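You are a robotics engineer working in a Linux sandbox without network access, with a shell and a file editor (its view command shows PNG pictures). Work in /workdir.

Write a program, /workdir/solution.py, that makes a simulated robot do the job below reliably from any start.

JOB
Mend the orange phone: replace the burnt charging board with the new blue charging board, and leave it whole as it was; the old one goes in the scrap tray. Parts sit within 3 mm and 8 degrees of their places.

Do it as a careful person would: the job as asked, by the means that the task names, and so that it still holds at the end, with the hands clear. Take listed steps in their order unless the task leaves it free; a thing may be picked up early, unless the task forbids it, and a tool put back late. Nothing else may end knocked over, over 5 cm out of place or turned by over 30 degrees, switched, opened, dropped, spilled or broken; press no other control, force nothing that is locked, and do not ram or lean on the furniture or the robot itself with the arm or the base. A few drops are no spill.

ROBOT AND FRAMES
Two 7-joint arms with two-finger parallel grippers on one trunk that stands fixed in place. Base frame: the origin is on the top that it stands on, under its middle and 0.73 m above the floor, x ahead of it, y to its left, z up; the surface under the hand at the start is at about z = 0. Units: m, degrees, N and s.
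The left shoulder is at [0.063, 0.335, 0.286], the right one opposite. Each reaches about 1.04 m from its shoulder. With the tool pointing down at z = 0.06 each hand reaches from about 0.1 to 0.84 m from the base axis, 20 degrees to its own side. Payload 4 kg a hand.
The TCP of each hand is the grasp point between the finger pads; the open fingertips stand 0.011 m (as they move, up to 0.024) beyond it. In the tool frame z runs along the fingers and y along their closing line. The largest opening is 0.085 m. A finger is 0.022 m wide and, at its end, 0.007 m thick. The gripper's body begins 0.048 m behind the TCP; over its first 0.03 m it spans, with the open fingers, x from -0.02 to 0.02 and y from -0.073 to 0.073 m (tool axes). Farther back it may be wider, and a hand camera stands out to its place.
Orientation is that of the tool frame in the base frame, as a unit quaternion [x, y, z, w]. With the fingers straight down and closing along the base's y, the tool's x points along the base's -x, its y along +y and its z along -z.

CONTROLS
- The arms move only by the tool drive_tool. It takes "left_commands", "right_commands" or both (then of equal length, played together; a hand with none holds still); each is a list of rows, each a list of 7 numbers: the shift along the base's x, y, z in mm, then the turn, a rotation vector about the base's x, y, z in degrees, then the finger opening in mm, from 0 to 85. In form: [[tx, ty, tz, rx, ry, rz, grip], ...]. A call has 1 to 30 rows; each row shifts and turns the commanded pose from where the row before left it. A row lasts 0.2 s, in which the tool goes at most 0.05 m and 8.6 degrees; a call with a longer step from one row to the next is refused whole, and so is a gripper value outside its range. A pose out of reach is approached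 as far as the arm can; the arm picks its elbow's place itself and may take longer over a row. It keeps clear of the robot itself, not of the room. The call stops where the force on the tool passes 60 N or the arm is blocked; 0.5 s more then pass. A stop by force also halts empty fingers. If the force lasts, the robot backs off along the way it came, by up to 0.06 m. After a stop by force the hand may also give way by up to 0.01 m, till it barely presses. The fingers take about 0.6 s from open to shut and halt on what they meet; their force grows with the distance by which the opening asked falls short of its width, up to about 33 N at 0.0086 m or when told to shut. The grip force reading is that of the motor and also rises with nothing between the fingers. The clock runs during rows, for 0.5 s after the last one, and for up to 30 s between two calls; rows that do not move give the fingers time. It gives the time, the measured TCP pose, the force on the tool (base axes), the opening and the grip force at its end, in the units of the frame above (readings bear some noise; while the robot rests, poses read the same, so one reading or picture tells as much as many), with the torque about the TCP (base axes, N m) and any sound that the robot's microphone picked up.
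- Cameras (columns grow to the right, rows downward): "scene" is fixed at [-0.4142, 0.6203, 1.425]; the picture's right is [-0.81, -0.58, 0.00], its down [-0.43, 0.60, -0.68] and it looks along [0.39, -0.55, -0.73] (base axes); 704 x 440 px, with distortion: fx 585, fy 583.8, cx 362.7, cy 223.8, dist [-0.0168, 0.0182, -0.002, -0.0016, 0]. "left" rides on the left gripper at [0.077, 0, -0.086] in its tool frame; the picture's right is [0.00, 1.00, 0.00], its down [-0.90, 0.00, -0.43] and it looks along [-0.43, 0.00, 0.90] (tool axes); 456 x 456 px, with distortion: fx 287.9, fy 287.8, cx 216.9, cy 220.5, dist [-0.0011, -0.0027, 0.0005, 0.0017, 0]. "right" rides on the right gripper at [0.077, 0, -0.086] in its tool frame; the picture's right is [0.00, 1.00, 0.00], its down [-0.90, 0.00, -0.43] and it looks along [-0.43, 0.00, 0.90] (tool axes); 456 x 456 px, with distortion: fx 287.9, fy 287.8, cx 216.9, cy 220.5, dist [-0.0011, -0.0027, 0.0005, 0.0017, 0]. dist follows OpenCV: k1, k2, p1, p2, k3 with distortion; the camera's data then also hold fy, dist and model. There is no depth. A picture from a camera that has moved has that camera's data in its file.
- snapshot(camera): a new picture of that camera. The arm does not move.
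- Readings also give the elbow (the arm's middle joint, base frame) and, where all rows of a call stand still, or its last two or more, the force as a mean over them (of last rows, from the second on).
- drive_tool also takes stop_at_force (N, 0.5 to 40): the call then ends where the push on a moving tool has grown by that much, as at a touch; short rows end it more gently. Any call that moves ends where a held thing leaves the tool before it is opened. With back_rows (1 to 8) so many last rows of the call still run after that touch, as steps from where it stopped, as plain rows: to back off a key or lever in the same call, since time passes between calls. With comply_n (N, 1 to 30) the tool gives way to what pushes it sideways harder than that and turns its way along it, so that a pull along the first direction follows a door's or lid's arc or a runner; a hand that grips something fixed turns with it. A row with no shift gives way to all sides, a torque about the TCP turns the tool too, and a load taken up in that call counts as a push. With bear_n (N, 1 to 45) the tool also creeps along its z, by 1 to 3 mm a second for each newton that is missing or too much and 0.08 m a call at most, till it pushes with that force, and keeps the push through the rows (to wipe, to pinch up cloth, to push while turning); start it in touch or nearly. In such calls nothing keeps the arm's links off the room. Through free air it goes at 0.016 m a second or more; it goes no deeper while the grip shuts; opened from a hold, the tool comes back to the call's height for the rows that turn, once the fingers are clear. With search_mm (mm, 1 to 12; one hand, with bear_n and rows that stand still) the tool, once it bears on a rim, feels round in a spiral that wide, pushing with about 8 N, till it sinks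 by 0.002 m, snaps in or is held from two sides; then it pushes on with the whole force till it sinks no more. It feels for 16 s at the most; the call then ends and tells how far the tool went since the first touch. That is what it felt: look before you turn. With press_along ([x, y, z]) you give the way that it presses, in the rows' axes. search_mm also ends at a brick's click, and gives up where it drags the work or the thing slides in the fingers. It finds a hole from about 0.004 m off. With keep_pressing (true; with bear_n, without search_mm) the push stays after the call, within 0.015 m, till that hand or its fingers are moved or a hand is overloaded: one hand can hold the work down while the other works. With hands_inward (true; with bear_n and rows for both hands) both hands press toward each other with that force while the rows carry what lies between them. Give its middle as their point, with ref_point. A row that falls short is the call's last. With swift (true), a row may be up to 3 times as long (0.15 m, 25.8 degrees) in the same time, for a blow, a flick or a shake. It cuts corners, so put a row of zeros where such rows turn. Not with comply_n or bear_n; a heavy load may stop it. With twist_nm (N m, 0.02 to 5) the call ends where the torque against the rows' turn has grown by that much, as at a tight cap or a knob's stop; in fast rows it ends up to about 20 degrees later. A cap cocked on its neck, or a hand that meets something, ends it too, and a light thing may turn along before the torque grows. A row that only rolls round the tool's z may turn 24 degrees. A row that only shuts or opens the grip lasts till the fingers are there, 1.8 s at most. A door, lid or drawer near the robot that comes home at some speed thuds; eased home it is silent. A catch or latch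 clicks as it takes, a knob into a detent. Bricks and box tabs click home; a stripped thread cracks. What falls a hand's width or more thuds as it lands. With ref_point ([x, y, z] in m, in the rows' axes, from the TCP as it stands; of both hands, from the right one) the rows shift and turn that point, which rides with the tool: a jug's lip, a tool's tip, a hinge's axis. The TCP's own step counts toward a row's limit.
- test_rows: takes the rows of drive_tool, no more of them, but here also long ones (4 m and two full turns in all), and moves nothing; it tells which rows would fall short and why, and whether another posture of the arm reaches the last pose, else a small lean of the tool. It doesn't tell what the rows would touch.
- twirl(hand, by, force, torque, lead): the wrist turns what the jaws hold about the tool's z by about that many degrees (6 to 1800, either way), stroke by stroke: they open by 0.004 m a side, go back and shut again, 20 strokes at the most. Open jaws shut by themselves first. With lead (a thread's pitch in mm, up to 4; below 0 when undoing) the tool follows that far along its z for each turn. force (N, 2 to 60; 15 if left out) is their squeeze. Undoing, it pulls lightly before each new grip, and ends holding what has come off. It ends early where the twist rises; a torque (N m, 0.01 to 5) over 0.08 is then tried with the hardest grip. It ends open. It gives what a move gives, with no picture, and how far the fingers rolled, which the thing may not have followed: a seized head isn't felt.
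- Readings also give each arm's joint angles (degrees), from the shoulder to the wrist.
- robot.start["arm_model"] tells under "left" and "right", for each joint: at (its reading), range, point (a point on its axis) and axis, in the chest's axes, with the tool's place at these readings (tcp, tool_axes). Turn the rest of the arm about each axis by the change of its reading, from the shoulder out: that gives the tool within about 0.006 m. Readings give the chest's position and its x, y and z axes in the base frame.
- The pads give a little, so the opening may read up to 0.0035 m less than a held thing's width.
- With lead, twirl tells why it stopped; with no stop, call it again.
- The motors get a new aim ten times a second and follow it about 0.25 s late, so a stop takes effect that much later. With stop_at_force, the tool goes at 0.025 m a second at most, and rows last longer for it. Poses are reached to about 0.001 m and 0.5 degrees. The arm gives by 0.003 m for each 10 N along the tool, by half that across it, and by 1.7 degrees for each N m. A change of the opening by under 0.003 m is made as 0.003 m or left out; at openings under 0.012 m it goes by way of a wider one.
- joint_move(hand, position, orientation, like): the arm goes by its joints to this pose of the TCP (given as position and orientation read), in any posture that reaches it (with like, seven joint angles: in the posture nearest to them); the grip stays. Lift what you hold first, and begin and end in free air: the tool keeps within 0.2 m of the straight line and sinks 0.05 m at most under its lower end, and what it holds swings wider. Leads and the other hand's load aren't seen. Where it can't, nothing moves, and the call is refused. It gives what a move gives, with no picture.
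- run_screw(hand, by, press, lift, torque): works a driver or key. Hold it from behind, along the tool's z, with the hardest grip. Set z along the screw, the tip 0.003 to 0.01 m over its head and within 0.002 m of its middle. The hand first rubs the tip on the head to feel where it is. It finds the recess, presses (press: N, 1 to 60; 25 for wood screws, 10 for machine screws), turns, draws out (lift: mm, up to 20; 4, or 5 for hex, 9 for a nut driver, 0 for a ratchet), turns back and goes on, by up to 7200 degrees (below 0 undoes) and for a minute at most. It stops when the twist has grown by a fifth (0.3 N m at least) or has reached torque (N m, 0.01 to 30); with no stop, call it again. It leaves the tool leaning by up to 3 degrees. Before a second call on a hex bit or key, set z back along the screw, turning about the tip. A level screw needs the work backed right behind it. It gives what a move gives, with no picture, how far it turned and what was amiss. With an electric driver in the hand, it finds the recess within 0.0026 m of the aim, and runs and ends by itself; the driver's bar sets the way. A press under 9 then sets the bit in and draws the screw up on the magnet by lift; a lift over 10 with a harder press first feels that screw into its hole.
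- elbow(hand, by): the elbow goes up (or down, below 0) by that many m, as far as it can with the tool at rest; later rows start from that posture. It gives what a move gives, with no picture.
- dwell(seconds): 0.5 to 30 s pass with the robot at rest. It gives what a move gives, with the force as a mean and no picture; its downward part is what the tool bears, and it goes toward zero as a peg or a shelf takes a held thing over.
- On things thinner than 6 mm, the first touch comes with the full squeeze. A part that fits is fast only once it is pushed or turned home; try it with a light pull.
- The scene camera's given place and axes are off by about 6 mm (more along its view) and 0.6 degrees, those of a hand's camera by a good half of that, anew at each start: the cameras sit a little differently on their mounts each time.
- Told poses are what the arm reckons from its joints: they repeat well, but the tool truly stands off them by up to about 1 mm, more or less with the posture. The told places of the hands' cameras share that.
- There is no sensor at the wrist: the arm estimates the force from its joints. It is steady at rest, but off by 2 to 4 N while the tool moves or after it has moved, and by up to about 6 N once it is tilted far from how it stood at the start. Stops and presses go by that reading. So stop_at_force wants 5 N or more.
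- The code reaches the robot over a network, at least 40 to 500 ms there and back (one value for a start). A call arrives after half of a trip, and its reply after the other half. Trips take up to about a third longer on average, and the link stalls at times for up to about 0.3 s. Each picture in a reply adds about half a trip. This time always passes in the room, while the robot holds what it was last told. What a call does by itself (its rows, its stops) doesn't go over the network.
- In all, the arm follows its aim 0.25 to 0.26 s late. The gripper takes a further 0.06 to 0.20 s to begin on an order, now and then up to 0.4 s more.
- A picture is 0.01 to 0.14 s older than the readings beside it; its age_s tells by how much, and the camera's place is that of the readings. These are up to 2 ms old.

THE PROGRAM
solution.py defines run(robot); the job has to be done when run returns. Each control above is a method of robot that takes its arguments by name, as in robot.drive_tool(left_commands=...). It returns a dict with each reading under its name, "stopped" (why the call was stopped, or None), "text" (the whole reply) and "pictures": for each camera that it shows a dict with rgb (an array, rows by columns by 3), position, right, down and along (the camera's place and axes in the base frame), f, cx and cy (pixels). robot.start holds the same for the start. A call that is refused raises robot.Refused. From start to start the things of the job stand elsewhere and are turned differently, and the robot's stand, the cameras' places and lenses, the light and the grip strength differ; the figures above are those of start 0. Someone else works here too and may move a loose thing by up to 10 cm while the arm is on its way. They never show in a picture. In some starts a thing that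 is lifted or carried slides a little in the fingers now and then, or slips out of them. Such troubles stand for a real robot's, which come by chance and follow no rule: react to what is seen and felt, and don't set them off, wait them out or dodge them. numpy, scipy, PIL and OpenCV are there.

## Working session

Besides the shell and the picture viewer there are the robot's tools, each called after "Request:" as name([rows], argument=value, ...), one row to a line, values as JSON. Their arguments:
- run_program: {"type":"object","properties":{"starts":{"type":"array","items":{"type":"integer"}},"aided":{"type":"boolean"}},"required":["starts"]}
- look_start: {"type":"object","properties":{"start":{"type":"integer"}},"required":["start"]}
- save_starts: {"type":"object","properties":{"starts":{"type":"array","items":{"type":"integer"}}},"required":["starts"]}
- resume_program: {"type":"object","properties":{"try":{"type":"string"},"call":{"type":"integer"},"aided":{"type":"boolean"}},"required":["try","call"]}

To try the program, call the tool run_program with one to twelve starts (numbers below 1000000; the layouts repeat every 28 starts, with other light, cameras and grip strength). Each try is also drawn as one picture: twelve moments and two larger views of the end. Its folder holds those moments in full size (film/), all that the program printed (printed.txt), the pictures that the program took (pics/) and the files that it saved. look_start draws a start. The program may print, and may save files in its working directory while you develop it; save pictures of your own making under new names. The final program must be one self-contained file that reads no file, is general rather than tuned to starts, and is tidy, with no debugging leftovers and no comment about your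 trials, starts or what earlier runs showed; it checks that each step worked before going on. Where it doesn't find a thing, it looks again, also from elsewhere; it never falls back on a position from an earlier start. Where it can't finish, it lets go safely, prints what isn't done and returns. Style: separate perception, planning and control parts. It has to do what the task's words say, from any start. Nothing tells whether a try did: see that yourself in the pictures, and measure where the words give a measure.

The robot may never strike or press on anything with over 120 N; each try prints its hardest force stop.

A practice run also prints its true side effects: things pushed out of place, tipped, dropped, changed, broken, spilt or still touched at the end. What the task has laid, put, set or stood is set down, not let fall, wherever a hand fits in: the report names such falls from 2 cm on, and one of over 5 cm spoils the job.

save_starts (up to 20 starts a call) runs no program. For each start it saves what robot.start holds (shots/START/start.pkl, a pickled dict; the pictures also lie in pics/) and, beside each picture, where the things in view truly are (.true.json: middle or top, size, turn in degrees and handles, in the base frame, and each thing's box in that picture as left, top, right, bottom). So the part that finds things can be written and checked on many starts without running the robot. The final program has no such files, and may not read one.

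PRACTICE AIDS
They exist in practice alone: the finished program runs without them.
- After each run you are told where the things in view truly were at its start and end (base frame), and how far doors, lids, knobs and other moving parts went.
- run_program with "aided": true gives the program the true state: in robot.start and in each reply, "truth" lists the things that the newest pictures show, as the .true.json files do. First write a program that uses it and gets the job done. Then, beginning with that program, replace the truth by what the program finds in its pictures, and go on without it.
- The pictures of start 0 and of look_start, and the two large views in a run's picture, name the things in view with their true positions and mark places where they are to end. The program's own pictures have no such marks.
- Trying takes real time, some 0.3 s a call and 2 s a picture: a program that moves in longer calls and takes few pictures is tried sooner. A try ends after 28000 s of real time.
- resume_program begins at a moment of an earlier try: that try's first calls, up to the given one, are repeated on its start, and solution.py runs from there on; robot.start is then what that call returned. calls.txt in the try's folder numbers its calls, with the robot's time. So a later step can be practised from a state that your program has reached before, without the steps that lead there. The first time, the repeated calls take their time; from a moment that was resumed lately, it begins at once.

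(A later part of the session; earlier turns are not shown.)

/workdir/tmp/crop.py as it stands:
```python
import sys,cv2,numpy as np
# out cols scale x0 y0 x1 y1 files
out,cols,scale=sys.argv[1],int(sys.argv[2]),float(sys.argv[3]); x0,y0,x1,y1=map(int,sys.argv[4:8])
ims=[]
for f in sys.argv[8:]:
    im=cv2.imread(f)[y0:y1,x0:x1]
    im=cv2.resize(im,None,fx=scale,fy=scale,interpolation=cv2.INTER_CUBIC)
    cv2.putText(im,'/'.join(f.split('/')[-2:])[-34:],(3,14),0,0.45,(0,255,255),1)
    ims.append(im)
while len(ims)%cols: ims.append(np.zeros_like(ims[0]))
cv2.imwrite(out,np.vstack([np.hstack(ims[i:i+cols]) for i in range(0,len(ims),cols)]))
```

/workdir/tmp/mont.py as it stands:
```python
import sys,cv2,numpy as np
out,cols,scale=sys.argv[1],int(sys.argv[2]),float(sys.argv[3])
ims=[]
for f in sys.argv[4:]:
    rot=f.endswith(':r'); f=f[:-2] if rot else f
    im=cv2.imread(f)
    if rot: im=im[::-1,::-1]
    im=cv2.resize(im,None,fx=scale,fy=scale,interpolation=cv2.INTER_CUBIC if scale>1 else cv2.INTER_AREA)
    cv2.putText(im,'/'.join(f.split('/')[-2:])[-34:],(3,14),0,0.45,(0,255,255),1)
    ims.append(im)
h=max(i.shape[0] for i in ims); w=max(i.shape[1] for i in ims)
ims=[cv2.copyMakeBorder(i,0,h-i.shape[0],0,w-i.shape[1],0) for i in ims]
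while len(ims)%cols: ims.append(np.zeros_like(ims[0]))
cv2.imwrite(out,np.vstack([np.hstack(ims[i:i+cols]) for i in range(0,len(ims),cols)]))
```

View /workdir/tmp/a.png

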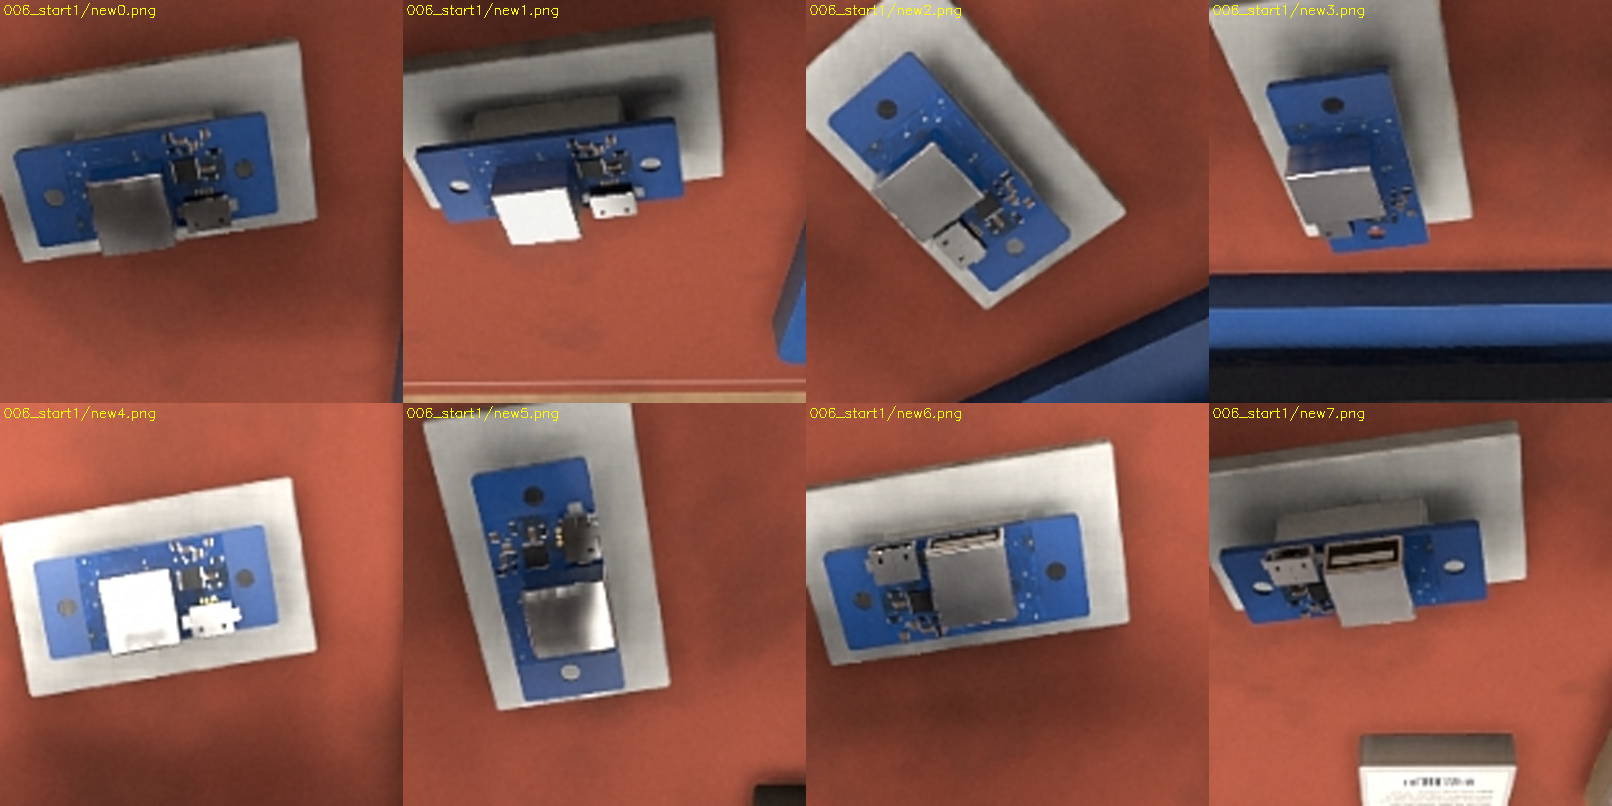

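View /workdir/tmp/b.png

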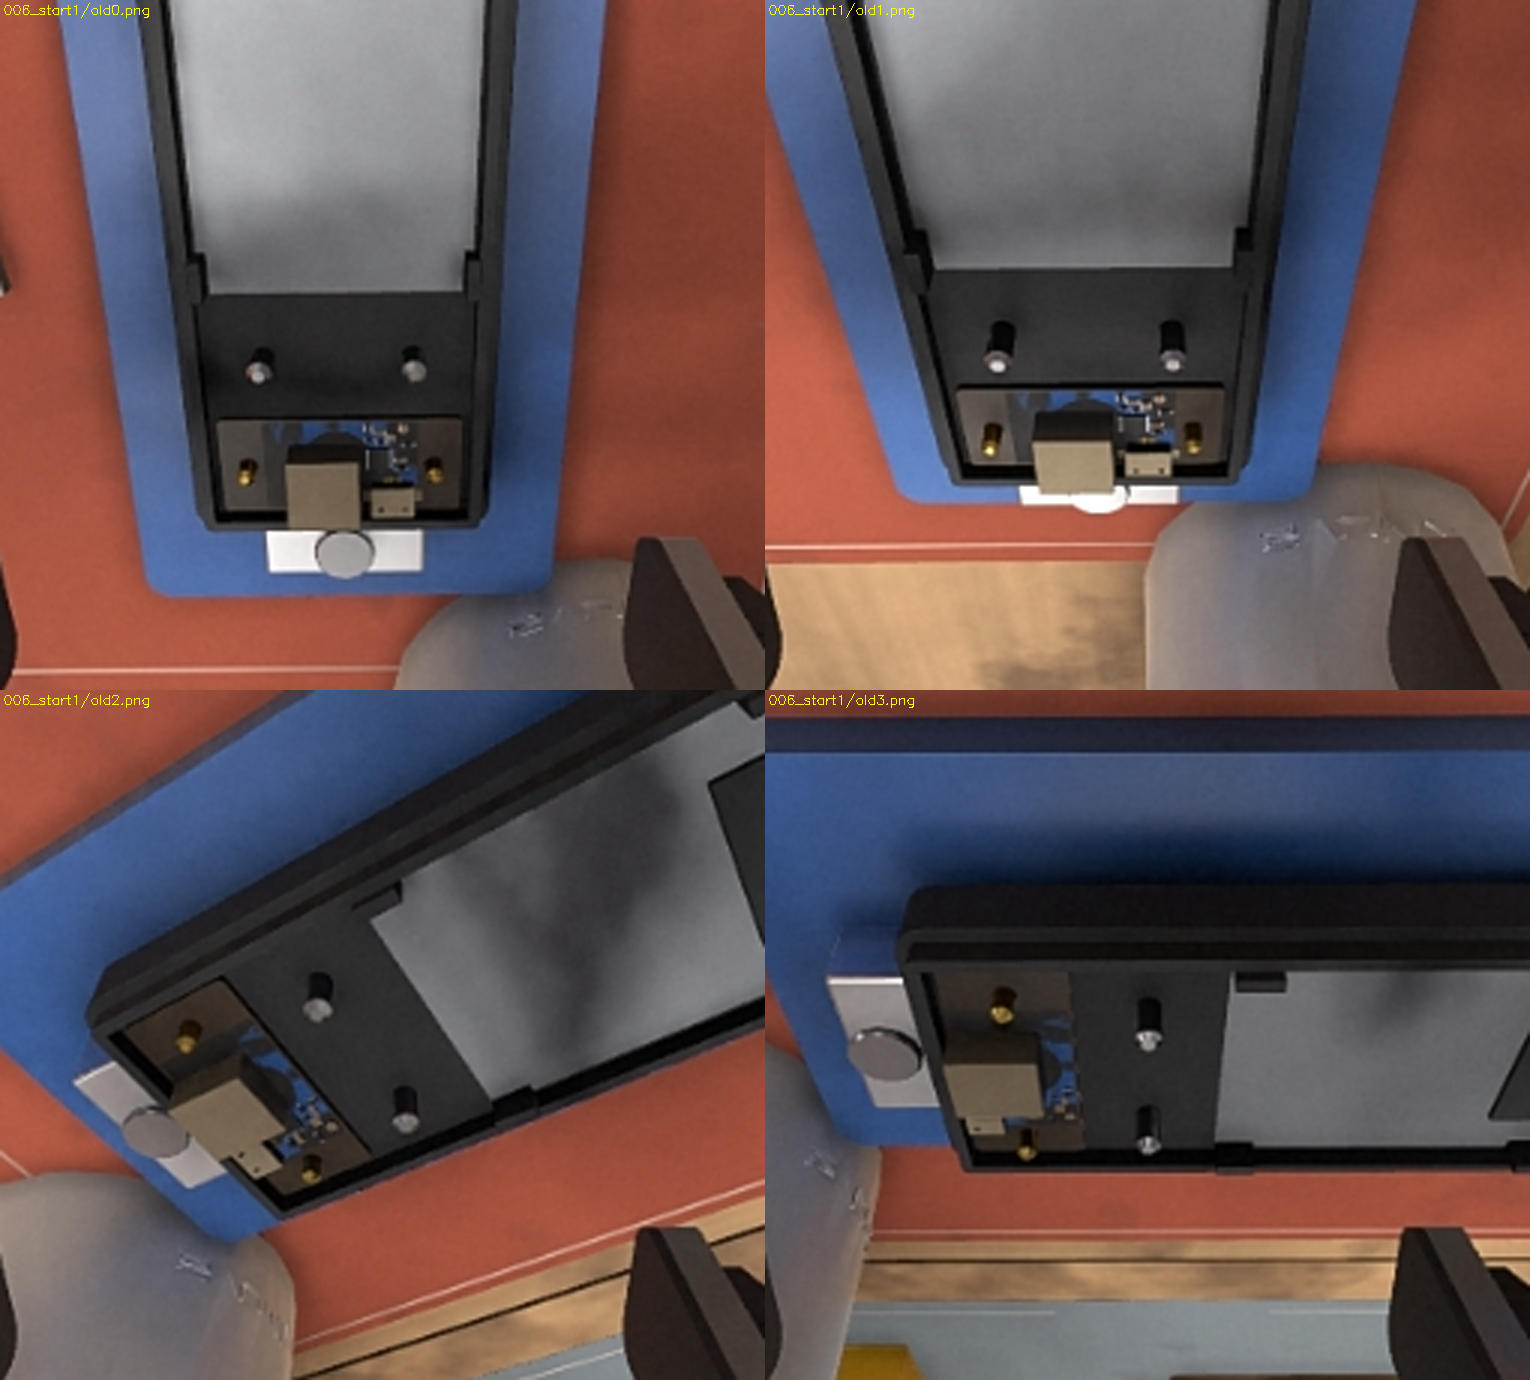

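```bash
cd /workdir; D=runs/006_start1; python3 tmp/mont.py tmp/a.png 4 0.9 $D/{top0,top1,bat_grip,bat_left,spk0,spk3,spk_up,spk_left,fing80,fing42,fing14,fing0}.png
```

```text
(no output)
```

View /workdir/tmp/a.png

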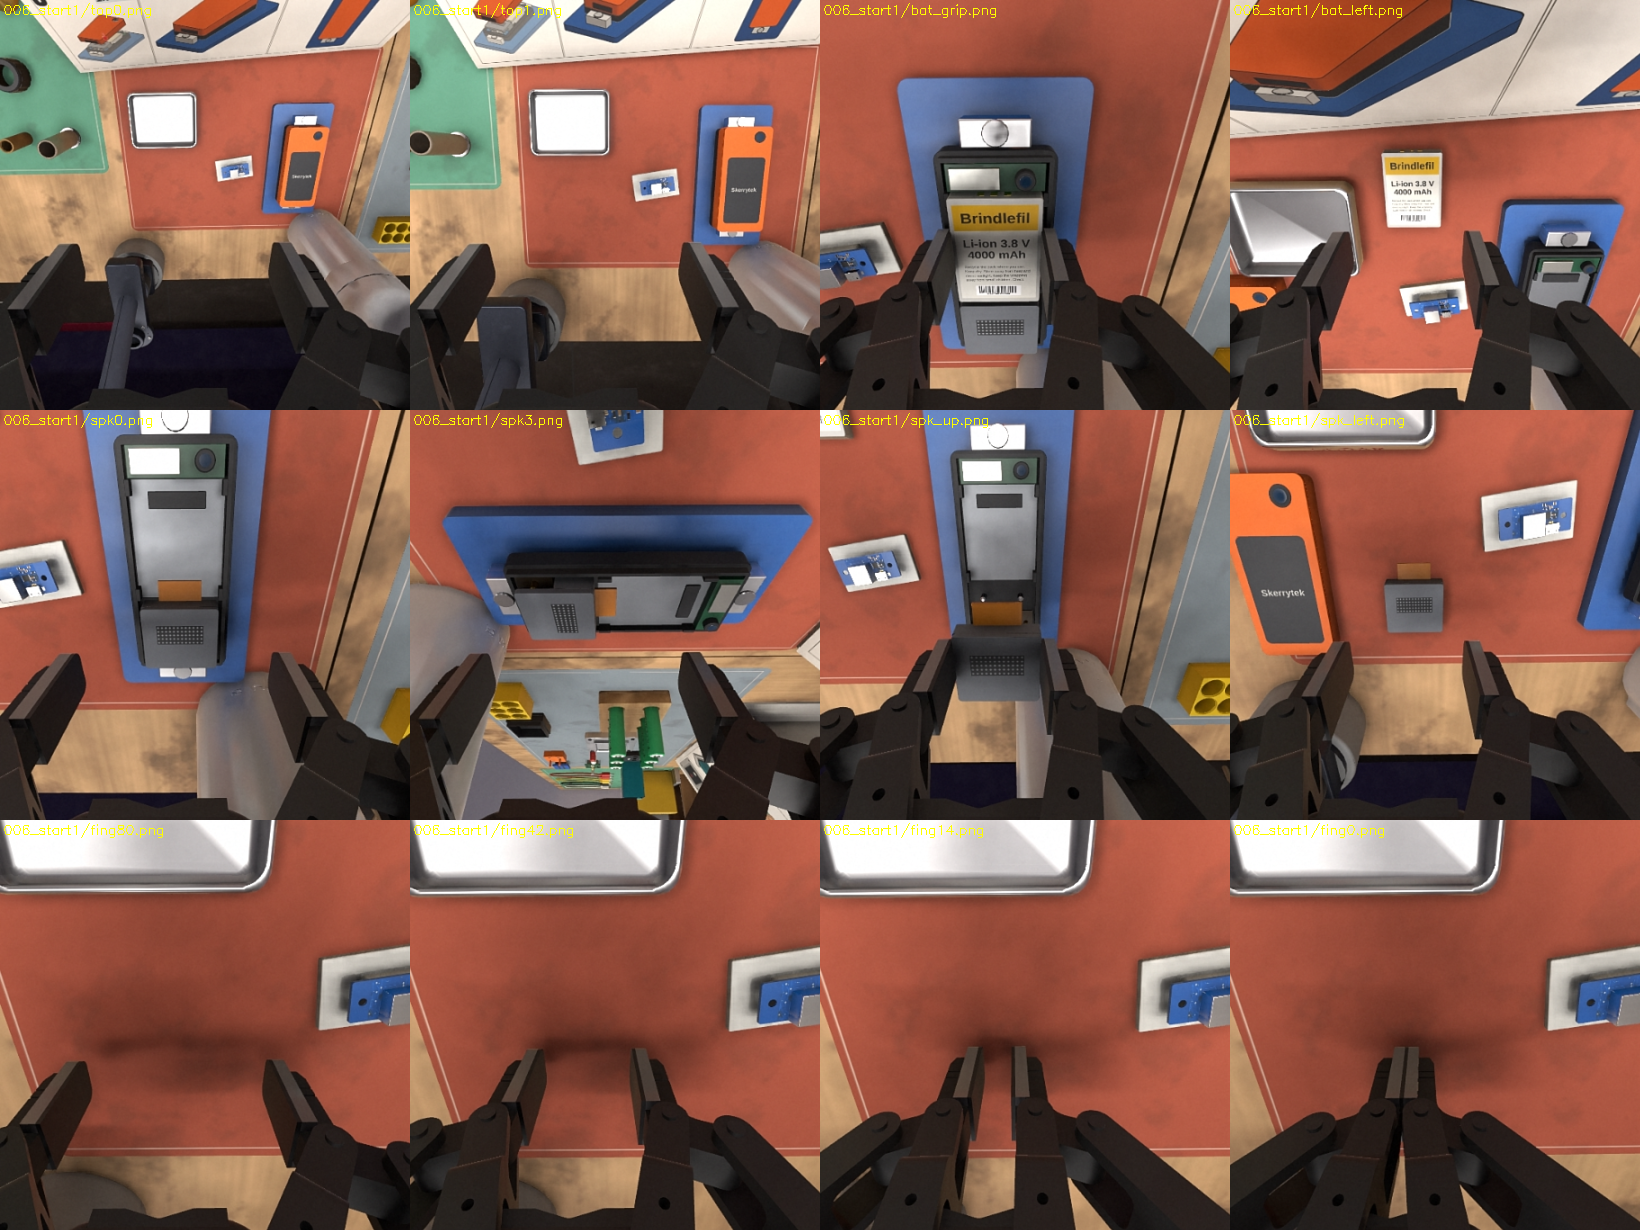

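```bash
cd /workdir; cat > tmp/geo.py <<'E'
import numpy as np, cv2, pickle
from scipy.spatial.transform import Rotation as Rot
from scipy.optimize import least_squares
from scipy.ndimage import map_coordinates
class V:
    def __init__(s, f):
        pic, s.tp, s.tq, s.truth = pickle.load(open(f,'rb')); s.name=f
        s.rgb=pic['rgb']; s.im=cv2.GaussianBlur(pic['rgb'].astype(np.float32),(0,0),0.6)
        R=np.array([pic['right'],pic['down'],pic['along']]).T; u,_,vt=np.linalg.svd(R); s.R0=u@vt; s.t0=np.array(pic['position'])*1000
        s.K=np.array([[pic['f'],0,pic['cx']],[0,pic['fy'],pic['cy']],[0,0,1]]); s.d=np.array(pic['dist'],float); s.set(np.zeros(6))
    def set(s,h):
        s.R=s.R0@Rot.from_rotvec(h[3:],degrees=True).as_matrix(); s.t=s.t0+s.R0@h[:3]
    def proj(s,P):
        c=(P-s.t)@s.R; x=c[...,0]/c[...,2]; y=c[...,1]/c[...,2]; k1,k2,p1,p2,k3=s.d; r=x*x+y*y; g=1+k1*r+k2*r*r
        return np.stack([s.K[0,0]*(x*g+2*p1*x*y+p2*(r+2*x*x))+s.K[0,2], s.K[1,1]*(y*g+p1*(r+2*y*y)+2*p2*x*y)+s.K[1,2]],-1)
    def ray(s,px):
        n=cv2.undistortPoints(np.array(px,float).reshape(-1,1,2),s.K,s.d).reshape(-1,2); d=np.c_[n,np.ones(len(n))]@s.R.T
        return d/np.linalg.norm(d,axis=1)[:,None]
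    def onz(s,px,z):
        d=s.ray(px); return s.t+d*((z-s.t[2])/d[:,2])[:,None]
    def ortho(s,c,half,z,res=0.125,yaw=0):
        a=np.arange(half[0],-half[0],-res); b=np.arange(half[1],-half[1],-res); A,B=np.meshgrid(a,b,indexing='ij')
        cs,sn=np.cos(np.radians(yaw)),np.sin(np.radians(yaw))
        p=s.proj(np.stack([c[0]+cs*A-sn*B,c[1]+sn*A+cs*B,np.full_like(A,z)],-1)).astype(np.float32)
        return cv2.remap(s.rgb,p[...,0],p[...,1],cv2.INTER_CUBIC)
def tri(obs):
    A=np.zeros((3,3));b=np.zeros(3)
    for v,px in obs:
        d=v.ray(px)[0]; M=np.eye(3)-np.outer(d,d); A+=M; b+=M@v.t
    P=np.linalg.solve(A,b); return P,[np.round(v.proj(P)-px,1) for v,px in obs]
E
cat > tmp/t1.py <<'E'
import sys; sys.path.insert(0,'tmp')
from geo import *
D='runs/006_start1/'
o=[V(D+f'old{i}.pkl') for i in range(4)]
def px(i,x,y): return np.array([(x-765*(i%2)+.5)/3-.5+90,(y-690*(i//2)+.5)/3-.5+90])
pts={'greypinL':[(0,259,374),(1,998,366),(2,318,1010),(3,1149,1043)],
'greypinR':[(0,414,371),(1,1173,364),(2,405,1121),(3,1149,1146)],
'brassL':[(0,246,478),(1,990,446),(2,186,1044),(3,1001,1015)],
'brassR':[(0,434,474),(1,1193,443),(2,311,1175),(3,1026,1153)],
'sockTL':[(0,286,463),(1,1032,441),(2,233,1078),(3,1038,1065)],
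'sockTR':[(0,360,462),(1,1112,440),(2,285,1129),(3,1041,1116)],
'sockBL':[(0,288,529),(1,1039,493),(2,167,1111),(3,944,1065)],
'knob':[(0,345,555),(2,156,1132),(3,884,1055)],
'clampA':[(0,270,573),(2,75,1081),(3,829,980)],
'plateL':[(0,206,295),(1,933,270),(2,371,919)],
'pcbTL':[(0,219,420),(1,957,390),(2,222,980)],
}
for k,v in pts.items():
    P,r=tri([(o[i],px(i,x,y)) for i,x,y in v]); print(k,np.round(P-[195,-275,0],1),r)
E
python3 tmp/t1.py
```

```text
greypinL [-31.2  22.3  35.4] [array([3. , 9.3]), array([3.8, 7.9]), array([ 3.5, -5. ]), array([12.3, -8.8])]
greypinR [-31.6  -4.1  34. ] [array([2.8, 9.6]), array([2.6, 7.1]), array([ 3.6, -4.2]), array([ 9.5, -7.6])]
brassL [-52.   26.6  34.2] [array([2.2, 7.8]), array([3. , 7.8]), array([ 3.2, -5.3]), array([11.3, -9. ])]
brassR [-52.6  -8.   32.6] [array([2.3, 8.2]), array([2. , 7.2]), array([ 2.8, -4.3]), array([ 8.8, -7.7])]
sockTL [-47.8  18.9  36.6] [array([2. , 8.5]), array([2.7, 7.9]), array([ 4.6, -5.4]), array([10. , -8.8])]
sockTR [-48.4   5.6  35.5] [array([2.2, 8.6]), array([2.6, 7.3]), array([ 3. , -4.9]), array([ 9.9, -8. ])]
sockBL [-61.1  19.1  37.1] [array([2. , 7.5]), array([2. , 7.2]), array([ 2.9, -5. ]), array([10. , -8.4])]
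knob [-74.2   9.6  28.7] [array([1.2, 8.5]), array([ 1.4, -1.4]), array([ 7.6, -4.6])]
clampA [-78.7  25.1  28.2] [array([0.9, 8. ]), array([ 1.4, -1.3]), array([ 8.1, -4.7])]
plateL [-15.3  31.1  31.7] [array([2.3, 4. ]), array([2.2, 8. ]), array([  8. , -11.8])]
pcbTL [-40.1  31.9  30.1] [array([0.9, 4.5]), array([1.4, 4.9]), array([ 6.8, -9.3])]
```

```bash
cd /workdir; cat >> tmp/t1.py <<'E'
def res(h):
    for v in o: v.set(h)
    out=[]
    for k,v in pts.items():
        ob=[(o[i],px(i,x,y)) for i,x,y in v]
        P,_=tri(ob); out+=[vv.proj(P)-p for vv,p in ob]
    return np.r_[np.concatenate(out),h[:3]/3*0.3,h[3:]/0.35*0.3]
s=least_squares(res,np.zeros(6)); print(s.x, np.std(s.fun))
res(s.x)
for k,v in pts.items():
    P,r=tri([(o[i],px(i,x,y)) for i,x,y in v]); print(k,np.round(P-[195,-275,0],1),r)
for v in o: print(v.t0, v.tp, (v.t0-v.tp*1000)@Rot.from_quat(v.tq).as_matrix())
E
python3 tmp/t1.py | tail -16
```

```text
[ 7.45844845  1.56341279  5.00232174  0.15613359  0.52238396 -0.20038267] 0.4524679966293892
greypinL [-27.8  14.3  35.1] [array([-0.2,  0.3]), array([-0.2, -1. ]), array([-0.3,  0.6]), array([0. , 0.2])]
greypinR [-27.5 -11.1  34.6] [array([-0.2,  0.5]), array([-0.4, -1.2]), array([0.1, 0.7]), array([-0.2,  0.1])]
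brassL [-48.5  18.   33.3] [array([-0.1, -0. ]), array([0.2, 0.2]), array([ 0. , -0.1]), array([ 0.1, -0.1])]
brassR [-48.  -15.3  32.9] [array([0.2, 0.2]), array([-0. ,  0.3]), array([-0. ,  0.2]), array([ 0.4, -0.5])]
sockTL [-44.1  10.6  36. ] [array([-0.4,  0.4]), array([-0.1,  0.2]), array([ 1.5, -0.2]), array([-0.8, -0.2])]
sockTR [-44.2  -2.2  35.4] [array([-0.1,  0.4]), array([ 0.2, -0.1]), array([-0.,  0.]), array([ 0.3, -0.1])]
sockBL [-57.3  10.5  36.1] [array([ 0.2, -0. ]), array([-0.1,  0.2]), array([ 0.2, -0.1]), array([-0. , -0.1])]
knob [-70.    1.   25.9] [array([-0. , -0.4]), array([-0.3,  0.3]), array([-0.1, -0. ])]
clampA [-75.2  16.1  24.6] [array([-0.1, -0.6]), array([-0.2,  0.4]), array([-0.3,  0. ])]
plateL [-14.6  22.1  31.6] [array([ 0.7, -1.2]), array([0.1, 1.9]), array([-0.2, -1.1])]
pcbTL [-39.   22.6  29.5] [array([-0.2,  0.1]), array([ 0.1, -0.1]), array([ 0.1, -0. ])]
[ 229.  -272.3  167.9] [ 0.1524 -0.273   0.0816] [ 76.59658721  -1.00639317 -86.3       ]
[ 258.6 -273.7  128.9] [ 0.1568 -0.2752  0.0742] [ 76.89771934  -1.35688344 -86.26980716]
[ 206.2 -195.5  136.4] [ 0.1579 -0.2806  0.0733] [ 77.67845467  -0.99299123 -86.72705258]
[ 158.6 -166.   120.1] [ 0.1599 -0.2729  0.0746] [ 78.03375195  -1.26136134 -86.07376211]
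```

```bash
cd /workdir; cat > lib1.py <<'E'
import numpy as np, cv2, json, pickle
from scipy.spatial.transform import Rotation as Rot
DOWN = Rot.from_quat([0, 1, 0, 0])
def down(yaw=180.0, pitch=0.0):
    return Rot.from_euler('z', yaw, degrees=True) * Rot.from_euler('y', -pitch, degrees=True) * DOWN
CAM_T = np.array([77., 0, -86]); CAM_A = np.array([-0.43, 0, 0.903])
def ext(w):
    s = 37.5 - (85 - w)/2
    return 10.6 + np.sqrt(57.15**2 - s*s) - 43.1
class Arm:
    def __init__(s, robot, side='left'):
        s.robot, s.side = robot, side
        s.take(robot.start); s.g = min(85, s.opening); s.cp, s.cR = s.p.copy(), s.R
        if robot.start[side+'_gripper_force'] > 10: s.g = 0
    def take(s, r):
        s.r = r
        s.p = np.array(r[s.side + '_position'])*1000; s.R = Rot.from_quat(r[s.side + '_orientation'])
        s.f = np.array(r[s.side + '_ft_force']); s.opening = r[s.side + '_opening']*1000
    def rows(s, rows, say=None, **kw):
        r = s.robot.drive_tool(**{s.side + '_commands': [[float(v) for v in x] for x in rows]}, **kw)
        s.take(r); s.g = rows[-1][6]
        for x in rows:
            s.cp = s.cp + x[:3]; s.cR = Rot.from_rotvec(x[3:6], degrees=True) * s.cR
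        if r['stopped'] or 'bear_n' in kw: s.cp = s.p.copy()
        extra=[l for l in r['text'].split('\n') if not l.startswith(('left_','right_','chest','clock','left joints','right joints','stopped'))]
        if say or extra or (r['stopped'] and 'as was asked' not in r['stopped']):
            print(say, np.round(s.p,1), 'F', s.f, 'open', round(s.opening,1), r[s.side+'_gripper_force'], 'dR', np.round((s.R*s.cR.inv()).as_rotvec(degrees=True),1), (r['stopped'] or '')[:90], extra or '')
        return r
    def go(s, p, R=None, grip=None, step=30, turn=8, hold=0, **kw):
        R = s.cR if R is None else R
        grip = s.g if grip is None else grip
        d = (np.array(p) - s.cp); w = (R * s.cR.inv()).as_rotvec(degrees=True)
        n = int(max(1, np.ceil(np.linalg.norm(d) / step), np.ceil(np.linalg.norm(w) / turn)))
        rows = [[*(d / n), *(w / n), grip]] * n + [[0]*6+[grip]]*hold
        while rows:
            r = s.rows(rows[:30], **kw); rows = rows[30:]
            if r['stopped']: break
        return r
    def grip(s, g, **kw): return s.rows([[0,0,0,0,0,0,g]]*2, **kw)
    def look(s, target, dist, R):
        return s.go(np.array(target) - R.apply(CAM_A) * dist - R.apply(CAM_T), R, hold=2)
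    def snap(s, name):
        r = s.robot.snapshot(camera=s.side); pic = r['pictures'][s.side]; s.take(r)
        pickle.dump((pic, s.p/1000, s.R.as_quat(), r.get('truth')), open(name + '.pkl', 'wb'))
        cv2.imwrite(name + '.png', pic['rgb'][..., ::-1])
        return r
def test(A, p, R, tag):
    d = (np.array(p) - A.cp); w = (R * A.cR.inv()).as_rotvec(degrees=True)
    r = A.robot.test_rows(**{A.side+'_commands': [[*map(float,d), *map(float,w), A.g]]})
    print('TEST', tag, np.round(p,1), r['text'][:300].replace('\n',' | ').replace('left hand would fall short: row 1 ',''))
def tr(r, key):
    for t in r.get('truth') or []:
        if key in t['name']: print('    ', t['name'], t.get('centre'), t['yaw'], t.get('tilt'), t.get('foot_top_z'))
E
cat > exp4.py <<'E'
def run(robot):
    L = Arm(robot)
    L.go([200,-240,100], down(270), grip=22)
    for y in (-272,-268):
        for pit in (0,-4,4,8,12):
            R=down(270,pit); test(L, np.array([144.3,y,30.5])-R.apply([0,0,24.5]), R, f'B pit{pit}')
    L.go([190,-260,100], down(180), grip=22)
    for x in (147,149,151):
        for pit in (0,2,4):
            R=down(180,pit); test(L, np.array([x,-272,32])-R.apply([0,0,24.5]), R, f'A pit{pit}')
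    R=down(180,5); p=np.array([148,-272.1,32])-R.apply([0,0,24.5])
    L.go(p+[0,0,20],R,hold=2); L.snap('pre')
    L.go(p+[0,0,6],R,say='above')
    L.go(p+[0,0,-5],R,step=1.5,stop_at_force=5,say='touch'); pt=L.p.copy()
    L.go(L.cp+[0,0,0.3]); L.grip(0,say='grip'); L.snap('grip'); pg=L.p.copy()
    for i in range(6): L.go(L.cp+[0,0,1],hold=2,say='pull')
    L.go(L.cp+[0,0,14],hold=2); tr(L.snap('up'),'burnt')
    for k,off in enumerate([(0,0),(0.7,0),(-0.7,0),(0,0.7),(0,-0.7),(1.4,0),(-1.4,0),(0,1.4),(0,-1.4),(2.1,0),(-2.1,0),(0,2.1)]):
        L.go(pg+[*off,10],R,hold=1,say=f'-- {off}')
        L.go(pg+[*off,-3],R,step=1.5,stop_at_force=8,say='  in'); print('   dz',round(L.p[2]-pg[2],1))
        tr(L.snap(f'in{k}'),'burnt')
        L.go(L.cp+[0,0,10],step=3,say='  out')
    tr(L.snap('up2'),'burnt')
E
cat lib1.py exp4.py > solution.py; sed -n 105,133p runs/006_start1/calls.txt | tr '\n' ';'
```

```text
105 144.7 s drive_tool;106 144.9 s test_rows;107 145.2 s test_rows;108 145.5 s test_rows;109 145.7 s test_rows;110 146.0 s test_rows;111 146.2 s test_rows;112 146.6 s test_rows;113 146.9 s test_rows;114 147.1 s test_rows;115 147.4 s test_rows;116 147.7 s test_rows;117 147.9 s test_rows;118 149.3 s drive_tool;119 149.6 s snapshot;120 151.3 s drive_tool;121 151.6 s snapshot;122 154.3 s drive_tool;123 154.6 s snapshot;124 156.5 s drive_tool;125 156.7 s snapshot;126 160.4 s drive_tool;127 160.6 s snapshot;128 163.9 s drive_tool;129 164.2 s snapshot;130 167.5 s drive_tool;131 167.8 s snapshot;132 169.6 s drive_tool;133 169.9 s snapshot;
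```

Request:
resume_program(try="runs/006_start1", call=105, aided=true)

```text
start 1: the program crashed; ended at 158 s after 23 calls; force stops 0; side effects: none; picture: runs/007_start1/film.png
truly, at the start (base frame, m): new blue charging board middle [0.186, -0.177, 0.018], turned -81.0 degrees; orange back cover middle [0.195, -0.275, 0.034], turned -90.0 degrees; scrap top [0.265, -0.065, 0.004], turned -90.0 degrees; leaflet middle [0.442, -0.155, 0.133], turned -86.0 degrees; green round cell middle [0.242, -0.496, 0.037], turned -90.0 degrees; green round cell middle [0.242, -0.54, 0.037], turned -90.0 degrees; green round cell middle [0.242, -0.584, 0.037], turned -90.0 degrees; green round cell middle [0.198, -0.496, 0.037], turned -90.0 degrees; brass nozzle middle [0.42, 0.13, 0.019], turned -90.0 degrees; green round cell middle [0.198, -0.54, 0.037], turned -90.0 degrees; leaflet middle [0.464, -0.73, 0.133], turned -90.0 degrees; wooden cell block middle [0.22, -0.54, 0.008], turned -90.0 degrees; green round cell middle [0.198, -0.584, 0.037], turned -90.0 degrees; knurled ring nut middle [0.33, 0.145, 0.014], turned -90.0 degrees; steel barrel middle [0.24, 0.085, 0.037], turned -90.0 degrees; scrap tray middle [0.265, -0.065, 0.009], turned -90.0 degrees
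truly, at the end (base frame, m): new blue charging board middle [0.186, -0.177, 0.018], turned -81.0 degrees; thick battery pack middle [0.298, -0.16, 0.005], turned -90.0 degrees; speaker module middle [0.129, -0.101, 0.006], turned -90.0 degrees; orange back cover middle [0.15, -0.01, 0.008], turned -90.0 degrees; burnt charging board middle [0.147, -0.275, 0.03], turned -90.0 degrees; scrap top [0.265, -0.065, 0.004], turned -90.0 degrees; white rest block middle [0.186, -0.177, 0.007], turned -81.0 degrees; green round cell middle [0.198, -0.496, 0.037], turned -90.0 degrees; yellow cell spacer middle [0.065, -0.48, 0.011], turned -90.0 degrees; green round cell middle [0.242, -0.496, 0.037], turned -90.0 degrees; scrap tray middle [0.265, -0.065, 0.009], turned -90.0 degrees; green round cell middle [0.198, -0.54, 0.037], turned -90.0 degrees; wooden cell block middle [0.22, -0.54, 0.008], turned -90.0 degrees; green round cell middle [0.242, -0.54, 0.037], turned -90.0 degrees; leaflet middle [0.442, -0.155, 0.133], turned -86.0 degrees; green round cell middle [0.198, -0.584, 0.037], turned -90.0 degrees
TEST B pit0 [ 144.3 -272.    55. ] (row 1: the arm would meet the robot's body; short by 0.006 m and 0.0 degrees; no clear posture reaches the last pose from here; it does with the tool turned by [0.0, 15.0, 0.0] degrees about the base axes)
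TEST B pit-4 [ 144.3 -273.7   54.9] (row 1: the arm would meet the other arm; short by 0.019 m and 1.0 degrees; no clear posture reaches the last pose from here; it does with the tool turned by [-15.0, 0.0, 0.0] degrees about the base axes)
TEST B pit4 [ 144.3 -270.3   54.9] every row is in reach
TEST B pit8 [ 144.3 -268.6   54.8] every row is in reach
TEST B pit12 [ 144.3 -266.9   54.5] every row is in reach
TEST B pit0 [ 144.3 -268.    55. ] every row is in reach
TEST B pit-4 [ 144.3 -269.7   54.9] (row 1: the arm would meet the other arm; short by 0.01 m and 1.0 degrees; no clear posture reaches the last pose from here; it does with the tool turned by [0.0, 15.0, 1.0] degrees about the base axes)
TEST B pit4 [ 144.3 -266.3   54.9] every row is in reach
TEST B pit8 [ 144.3 -264.6   54.8] every row is in reach
TEST B pit12 [ 144.3 -262.9   54.5] every row is in reach
TEST A pit0 [ 147.  -272.    56.5] every row is in reach
TEST A pit2 [ 147.9 -272.    56.5] every row is in reach
TEST A pit4 [ 148.7 -272.    56.4] every row is in reach
TEST A pit0 [ 149.  -272.    56.5] every row is in reach
TEST A pit2 [ 149.9 -272.    56.5] every row is in reach
TEST A pit4 [ 150.7 -272.    56.4] every row is in reach
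TEST A pit0 [ 151.  -272.    56.5] every row is in reach
TEST A pit2 [ 151.9 -272.    56.5] every row is in reach
TEST A pit4 [ 152.7 -272.    56.4] every row is in reach
Traceback (most recent call last):
  File "solution.py", line 65, in run
    L.go(p+[0,0,20],R,hold=2); L.snap('pre')
                               ~~~~~~^^^^^^^
  File "solution.py", line 43, in snap
    r = s.robot.snapshot(camera=s.side); pic = r['pictures'][s.side]; s.take(r)
                                                                      ~~~~~~^^^
  File "solution.py", line 17, in take
    s.p = np.array(r[s.side + '_position'])*1000; s.R = Rot.from_quat(r[s.side + '_orientation'])
                   ~^^^^^^^^^^^^^^^^^^^^^^
KeyError: 'left_position'
```

```bash
cd /workdir; sed -i 's/; pic = r\[.pictures.\]\[s.side\]; s.take(r)/; pic = r["pictures"][s.side]/' lib1.py; python3 - <<'E'
s=open('exp4.py').read()
a=s.index("    L.go([200,-240,100]"); b=s.index("    R=down(180,5)")
s=s[:a]+"    L.go([190,-260,100], down(180), grip=22)\n"+s[b:].replace("down(180,5); p=np.array([148,","down(180,0); p=np.array([149,")
open('exp4.py','w').write(s)
E
cat lib1.py exp4.py > solution.py
```

```text
(no output)
```

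Request:
resume_program(try="runs/006_start1", call=105, aided=true)

```text
start 1: the program ran to its end; ended at 236 s after 65 calls; force stops 0; side effects: none; picture: runs/008_start1/film.png
truly, at the start (base frame, m): new blue charging board middle [0.186, -0.177, 0.018], turned -81.0 degrees; orange back cover middle [0.195, -0.275, 0.034], turned -90.0 degrees; scrap top [0.265, -0.065, 0.004], turned -90.0 degrees; leaflet middle [0.442, -0.155, 0.133], turned -86.0 degrees; green round cell middle [0.242, -0.496, 0.037], turned -90.0 degrees; green round cell middle [0.242, -0.54, 0.037], turned -90.0 degrees; green round cell middle [0.242, -0.584, 0.037], turned -90.0 degrees; green round cell middle [0.198, -0.496, 0.037], turned -90.0 degrees; brass nozzle middle [0.42, 0.13, 0.019], turned -90.0 degrees; green round cell middle [0.198, -0.54, 0.037], turned -90.0 degrees; leaflet middle [0.464, -0.73, 0.133], turned -90.0 degrees; wooden cell block middle [0.22, -0.54, 0.008], turned -90.0 degrees; green round cell middle [0.198, -0.584, 0.037], turned -90.0 degrees; knurled ring nut middle [0.33, 0.145, 0.014], turned -90.0 degrees; steel barrel middle [0.24, 0.085, 0.037], turned -90.0 degrees; scrap tray middle [0.265, -0.065, 0.009], turned -90.0 degrees
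truly, at the end (base frame, m): new blue charging board middle [0.186, -0.177, 0.018], turned -81.0 degrees; thick battery pack middle [0.298, -0.16, 0.005], turned -90.0 degrees; speaker module middle [0.129, -0.101, 0.006], turned -90.0 degrees; orange back cover middle [0.15, -0.01, 0.008], turned -90.0 degrees; burnt charging board middle [0.147, -0.275, 0.03], turned -90.0 degrees; scrap top [0.265, -0.065, 0.004], turned -90.0 degrees; white rest block middle [0.186, -0.177, 0.007], turned -81.0 degrees; green round cell middle [0.198, -0.496, 0.037], turned -90.0 degrees; yellow cell spacer middle [0.065, -0.48, 0.011], turned -90.0 degrees; scrap tray middle [0.265, -0.065, 0.009], turned -90.0 degrees; green round cell middle [0.242, -0.496, 0.037], turned -90.0 degrees; green round cell middle [0.198, -0.54, 0.037], turned -90.0 degrees; wooden cell block middle [0.22, -0.54, 0.008], turned -90.0 degrees; green round cell middle [0.242, -0.54, 0.037], turned -90.0 degrees; leaflet middle [0.442, -0.155, 0.133], turned -86.0 degrees; green round cell middle [0.198, -0.584, 0.037], turned -90.0 degrees
.8   72.8] F [ 1.   2.2 -2.3] open 0.0 28.9 dR [ 0.2 -0.2  0. ]  
-- (1.4, 0) [ 151.9 -272.4   75.5] F [ 0.1  1.9 -1.2] open 0.0 28.6 dR [ 0.2 -0.2  0. ]  
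  in [ 152.3 -271.8   63.5] F [ 0.1  0.8 -0.6] open 0.0 28.3 dR [ 0.2 -0.3  0. ]  
   dz 5.1
     burnt charging board [0.147, -0.275, 0.03] -90.0 0 [0.026, 0.035]
  out [ 152.2 -272.4   73.1] F [ 1.1  0.9 -0.5] open 0.0 28.7 dR [ 0.2 -0.2  0. ]  
-- (-1.4, 0) [ 150.5 -272.3   75.2] F [ 0.6  0.6 -1. ] open 0.0 28.8 dR [ 0.2 -0.2  0. ]  
  in [ 149.8 -272.4   62.8] F [-1.5  1.6 -1.2] open 0.0 28.9 dR [ 0.2 -0.2  0. ]  
   dz 4.4
     burnt charging board [0.147, -0.275, 0.03] -90.0 0 [0.026, 0.035]
  out [ 149.5 -272.1   72.9] F [ 0.6  1.5 -1.1] open 0.0 29.3 dR [ 0.2 -0.2  0. ]  
-- (0, 1.4) [ 151.4 -270.5   75.9] F [ 0.9  1.9 -1.2] open 0.0 28.9 dR [ 0.2 -0.2  0. ]  
  in [ 151.5 -270.8   62.8] F [0.2 0.6 0.6] open 0.0 29.0 dR [ 0.2 -0.2  0. ]  
   dz 4.4
     burnt charging board [0.147, -0.275, 0.03] -90.0 0 [0.026, 0.035]
  out [ 151.4 -270.8   72.9] F [ 0.9  2.  -0.3] open 0.0 29.3 dR [ 0.2 -0.2  0. ]  
-- (0, -1.4) [ 151.4 -273.2   75.4] F [ 1.2  1.8 -1.7] open 0.0 28.9 dR [ 0.2 -0.2  0. ]  
  in [ 151.8 -273.3   63.4] F [ 1.   2.1 -1.1] open 0.0 28.8 dR [ 0.2 -0.2  0. ]  
   dz 5.0
     burnt charging board [0.147, -0.275, 0.03] -90.0 0 [0.026, 0.035]
  out [ 151.4 -272.9   73.2] F [-0.1  0.5 -0.6] open 0.0 29.5 dR [ 0.2 -0.2  0. ]  
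-- (2.1, 0) [ 153.2 -271.7   76.6] F [ 0.2  1.  -1. ] open 0.0 28.8 dR [ 0.2 -0.2  0. ]  
  in [ 153.8 -271.6   63.6] F [ 0.2  1.6 -0.7] open 0.0 28.7 dR [ 0.2 -0.2  0. ]  
   dz 5.2
     burnt charging board [0.147, -0.275, 0.03] -90.0 0 [0.026, 0.035]
  out [ 153.5 -271.6   73.9] F [ 0.7  2.1 -1.2] open 0.0 29.1 dR [ 0.2 -0.2  0. ]  
-- (-2.1, 0) [ 149.1 -272.    76.4] F [ 1.3  1.7 -1.4] open 0.0 28.9 dR [ 0.2 -0.2  0. ]  
  in [ 149.4 -271.8   65.2] F [1.2 0.9 0. ] open 0.0 28.8 dR [ 0.2 -0.2  0. ]  
   dz 6.8
     burnt charging board [0.147, -0.275, 0.03] -90.0 0 [0.026, 0.035]
  out [ 149.3 -271.6   75.3] F [ 1.3  2.4 -0.7] open 0.0 29.1 dR [ 0.2 -0.2  0. ]  
-- (0, 2.1) [ 151.3 -269.6   78.2] F [ 0.9  1.3 -0.5] open 0.0 28.6 dR [ 0.2 -0.2  0. ]  
  in [ 152.  -269.3   65.4] F [ 2.4  1.6 -1.9] open 0.0 29.1 dR [ 0.2 -0.2  0. ]  
   dz 7.0
     burnt charging board [0.147, -0.275, 0.03] -90.0 0 [0.026, 0.035]
  out [ 151.5 -269.7   76.1] F [ 1.1  1.6 -0.6] open 0.0 28.6 dR [ 0.2 -0.2  0. ]  
     burnt charging board [0.147, -0.275, 0.03] -90.0 0 [0.026, 0.035]
```

```bash
cd /workdir; D=runs/008_start1; head -24 $D/printed.txt | cut -c1-250; python3 tmp/crop.py tmp/a.png 3 2.4 90 150 310 350 $D/{pre,grip,up}.png
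```

```text
above [ 150.  -271.8   63.5] F [0.3 2.3 0.3] open 22.1 0.0 dR [ 0.2 -0.2  0. ]  
touch [ 150.  -271.6   56.2] F [1.5 1.2 0.9] open 22.3 0.2 dR [ 0.3 -0.2  0. ] stopped in row 8 (left hand): the force on the tool changed by as much as was asked; the c 
grip [ 149.8 -272.4   58.4] F [0.1 1.  2.2] open 0.0 28.4 dR [ 0.1 -0.2  0. ]  
pull [ 150.1 -272.2   58.4] F [-1.1  0.3  1.6] open 0.0 29.2 dR [ 0.1 -0.1  0. ]  
pull [ 150.1 -272.    58.4] F [ 0.5  0.7 -0.4] open 0.0 29.0 dR [ 0.3 -0.2  0. ]  
pull [ 150.2 -272.1   59.3] F [ 0.3  0.1 -0.5] open 0.0 29.2 dR [ 0.2 -0.2  0. ] stopped in row 1 (left hand): the held thing left the tool; the commanded pose is now the  
pull [ 150.1 -272.2   60.4] F [ 0.9  1.9 -0.7] open 0.0 29.1 dR [ 0.2 -0.2  0. ]  
pull [ 150.  -272.2   61.2] F [ 0.9  1.4 -1.1] open 0.0 29.0 dR [ 0.2 -0.2  0. ]  
pull [ 150.1 -272.3   62.2] F [ 1.2  1.3 -1.3] open 0.0 28.8 dR [ 0.2 -0.2  0. ]  
     burnt charging board [0.147, -0.275, 0.03] -90.0 0 [0.026, 0.035]
-- (0, 0) [ 149.9 -272.    75.2] F [ 1.1  2.2 -0.4] open 0.0 29.3 dR [ 0.2 -0.2  0. ]  ["left hand out of reach, approached as far as the arm can: row 1 (row 1: the arm would meet the robot's body; short by 0.007 m and 0.0 degrees)"]
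  in [ 150.4 -271.9   62.2] F [ 0.2  1.1 -0.5] open 0.0 28.9 dR [ 0.3 -0.2  0. ]  
   dz 3.8
     burnt charging board [0.147, -0.275, 0.03] -90.0 0 [0.026, 0.035]
  out [ 150.5 -272.1   72.3] F [ 0.2  0.9 -1.8] open 0.0 28.4 dR [ 0.2 -0.2  0. ]  
-- (0.7, 0) [ 151.  -272.6   75.6] F [ 0.2  0.4 -1.3] open 0.0 28.6 dR [ 0.2 -0.2  0. ]  
  in [ 150.7 -272.4   62.4] F [0.7 2.2 0. ] open 0.0 29.4 dR [ 0.2 -0.2  0. ]  
   dz 4.0
     burnt charging board [0.147, -0.275, 0.03] -90.0 0 [0.026, 0.035]
  out [ 150.6 -272.4   73.3] F [ 1.8  1.1 -2.6] open 0.0 28.8 dR [ 0.2 -0.2  0. ]  
-- (-0.7, 0) [ 149.8 -272.7   74.3] F [ 1.8  1.6 -2.9] open 0.0 28.8 dR [ 0.2 -0.2  0. ]  
  in [ 149.9 -272.    62. ] F [ 1.1 -0.4 -0.8] open 0.0 29.2 dR [ 0.3 -0.2  0. ]  
   dz 3.6
     burnt charging board [0.147, -0.275, 0.03] -90.0 0 [0.026, 0.035]
```

View /workdir/tmp/a.png

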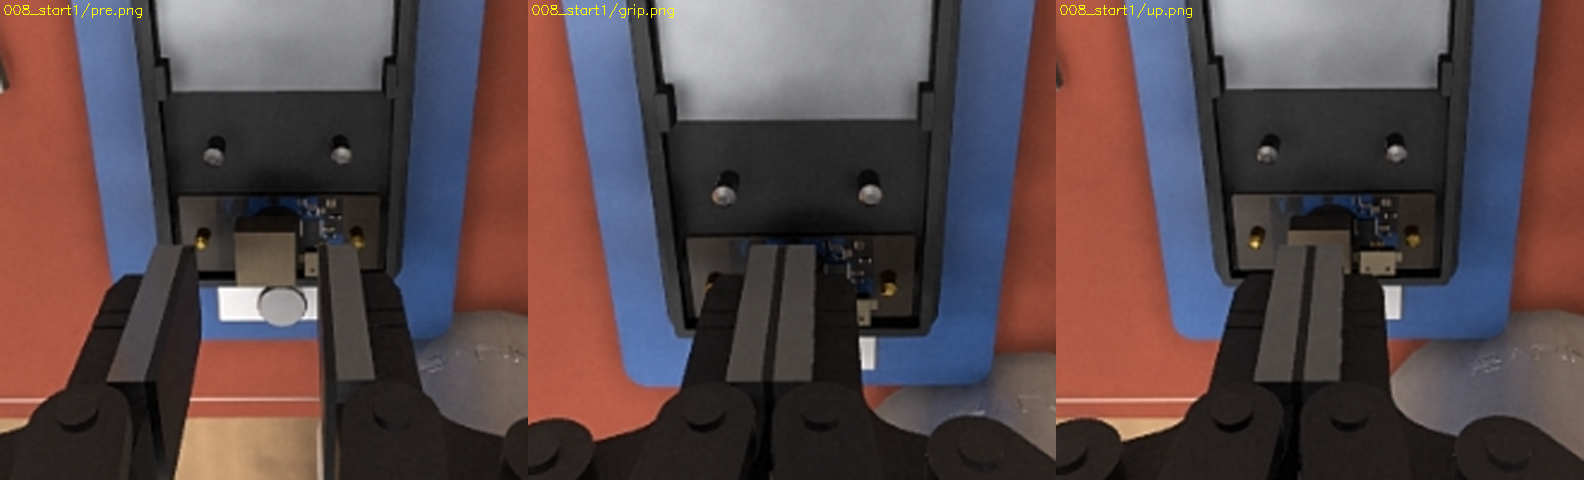

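```bash
cd /workdir; python3 - <<'E'
s=open('lib1.py').read()
s=s.replace("if r['stopped'] or 'bear_n' in kw:","if r['stopped'] or 'bear_n' in kw or 'out of reach' in r['text']:")
s=s.replace("(r['stopped'] or '')[:90], extra or '')","'q',np.round(r[s.side+'_joint angles']).astype(int), (r['stopped'] or '').replace('(left hand): the force on the tool changed by as much as was asked','F')[:50], extra or '')")
open('lib1.py','w').write(s)
E
cat > exp5.py <<'E'
def run(robot):
    L = Arm(robot)
    L.go([190,-240,100], down(180), grip=22)
    r=robot.elbow(hand='left',by=0.1); L.take(r); print(r['left_joint angles'], r['left_elbow'])
    R=down(270,3); p=np.array([144.3,-269.5,30])-R.apply([0,0,24.5])
    L.go(p+[20,20,40],R,hold=2,say='near'); L.snap('pre0')
    L.go(p+[0,0,20],R,hold=2,say='over'); L.snap('pre')
    L.go(p+[0,0,6],R,say='above')
    L.go(p+[0,0,-5],R,step=1.5,stop_at_force=5,say='touch'); pt=L.p.copy()
    L.grip(10,say='grip'); L.snap('grip'); pg=L.p.copy()
    for i in range(6): L.go(L.cp+[0,0,1],hold=2,say='pull')
    L.go(L.cp+[0,0,14],hold=2,say='up'); tr(L.snap('up'),'burnt')
    for k,off in enumerate([(0,0),(0.8,0),(-0.8,0),(0,0.8),(0,-0.8),(1.6,0),(-1.6,0),(0,1.6),(0,-1.6)]):
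        if L.opening<8: break
        L.go(pg+[*off,10],R,hold=1,say=f'-- {off}')
        L.go(pg+[*off,-3],R,step=1.5,stop_at_force=8,say='  in'); print('   dz',round(L.p[2]-pg[2],1))
        tr(L.snap(f'in{k}'),'burnt')
        L.go(L.cp+[0,0,10],step=3)
    tr(L.snap('up2'),'burnt')
E
cat lib1.py exp5.py > solution.py
```

```text
(no output)
```

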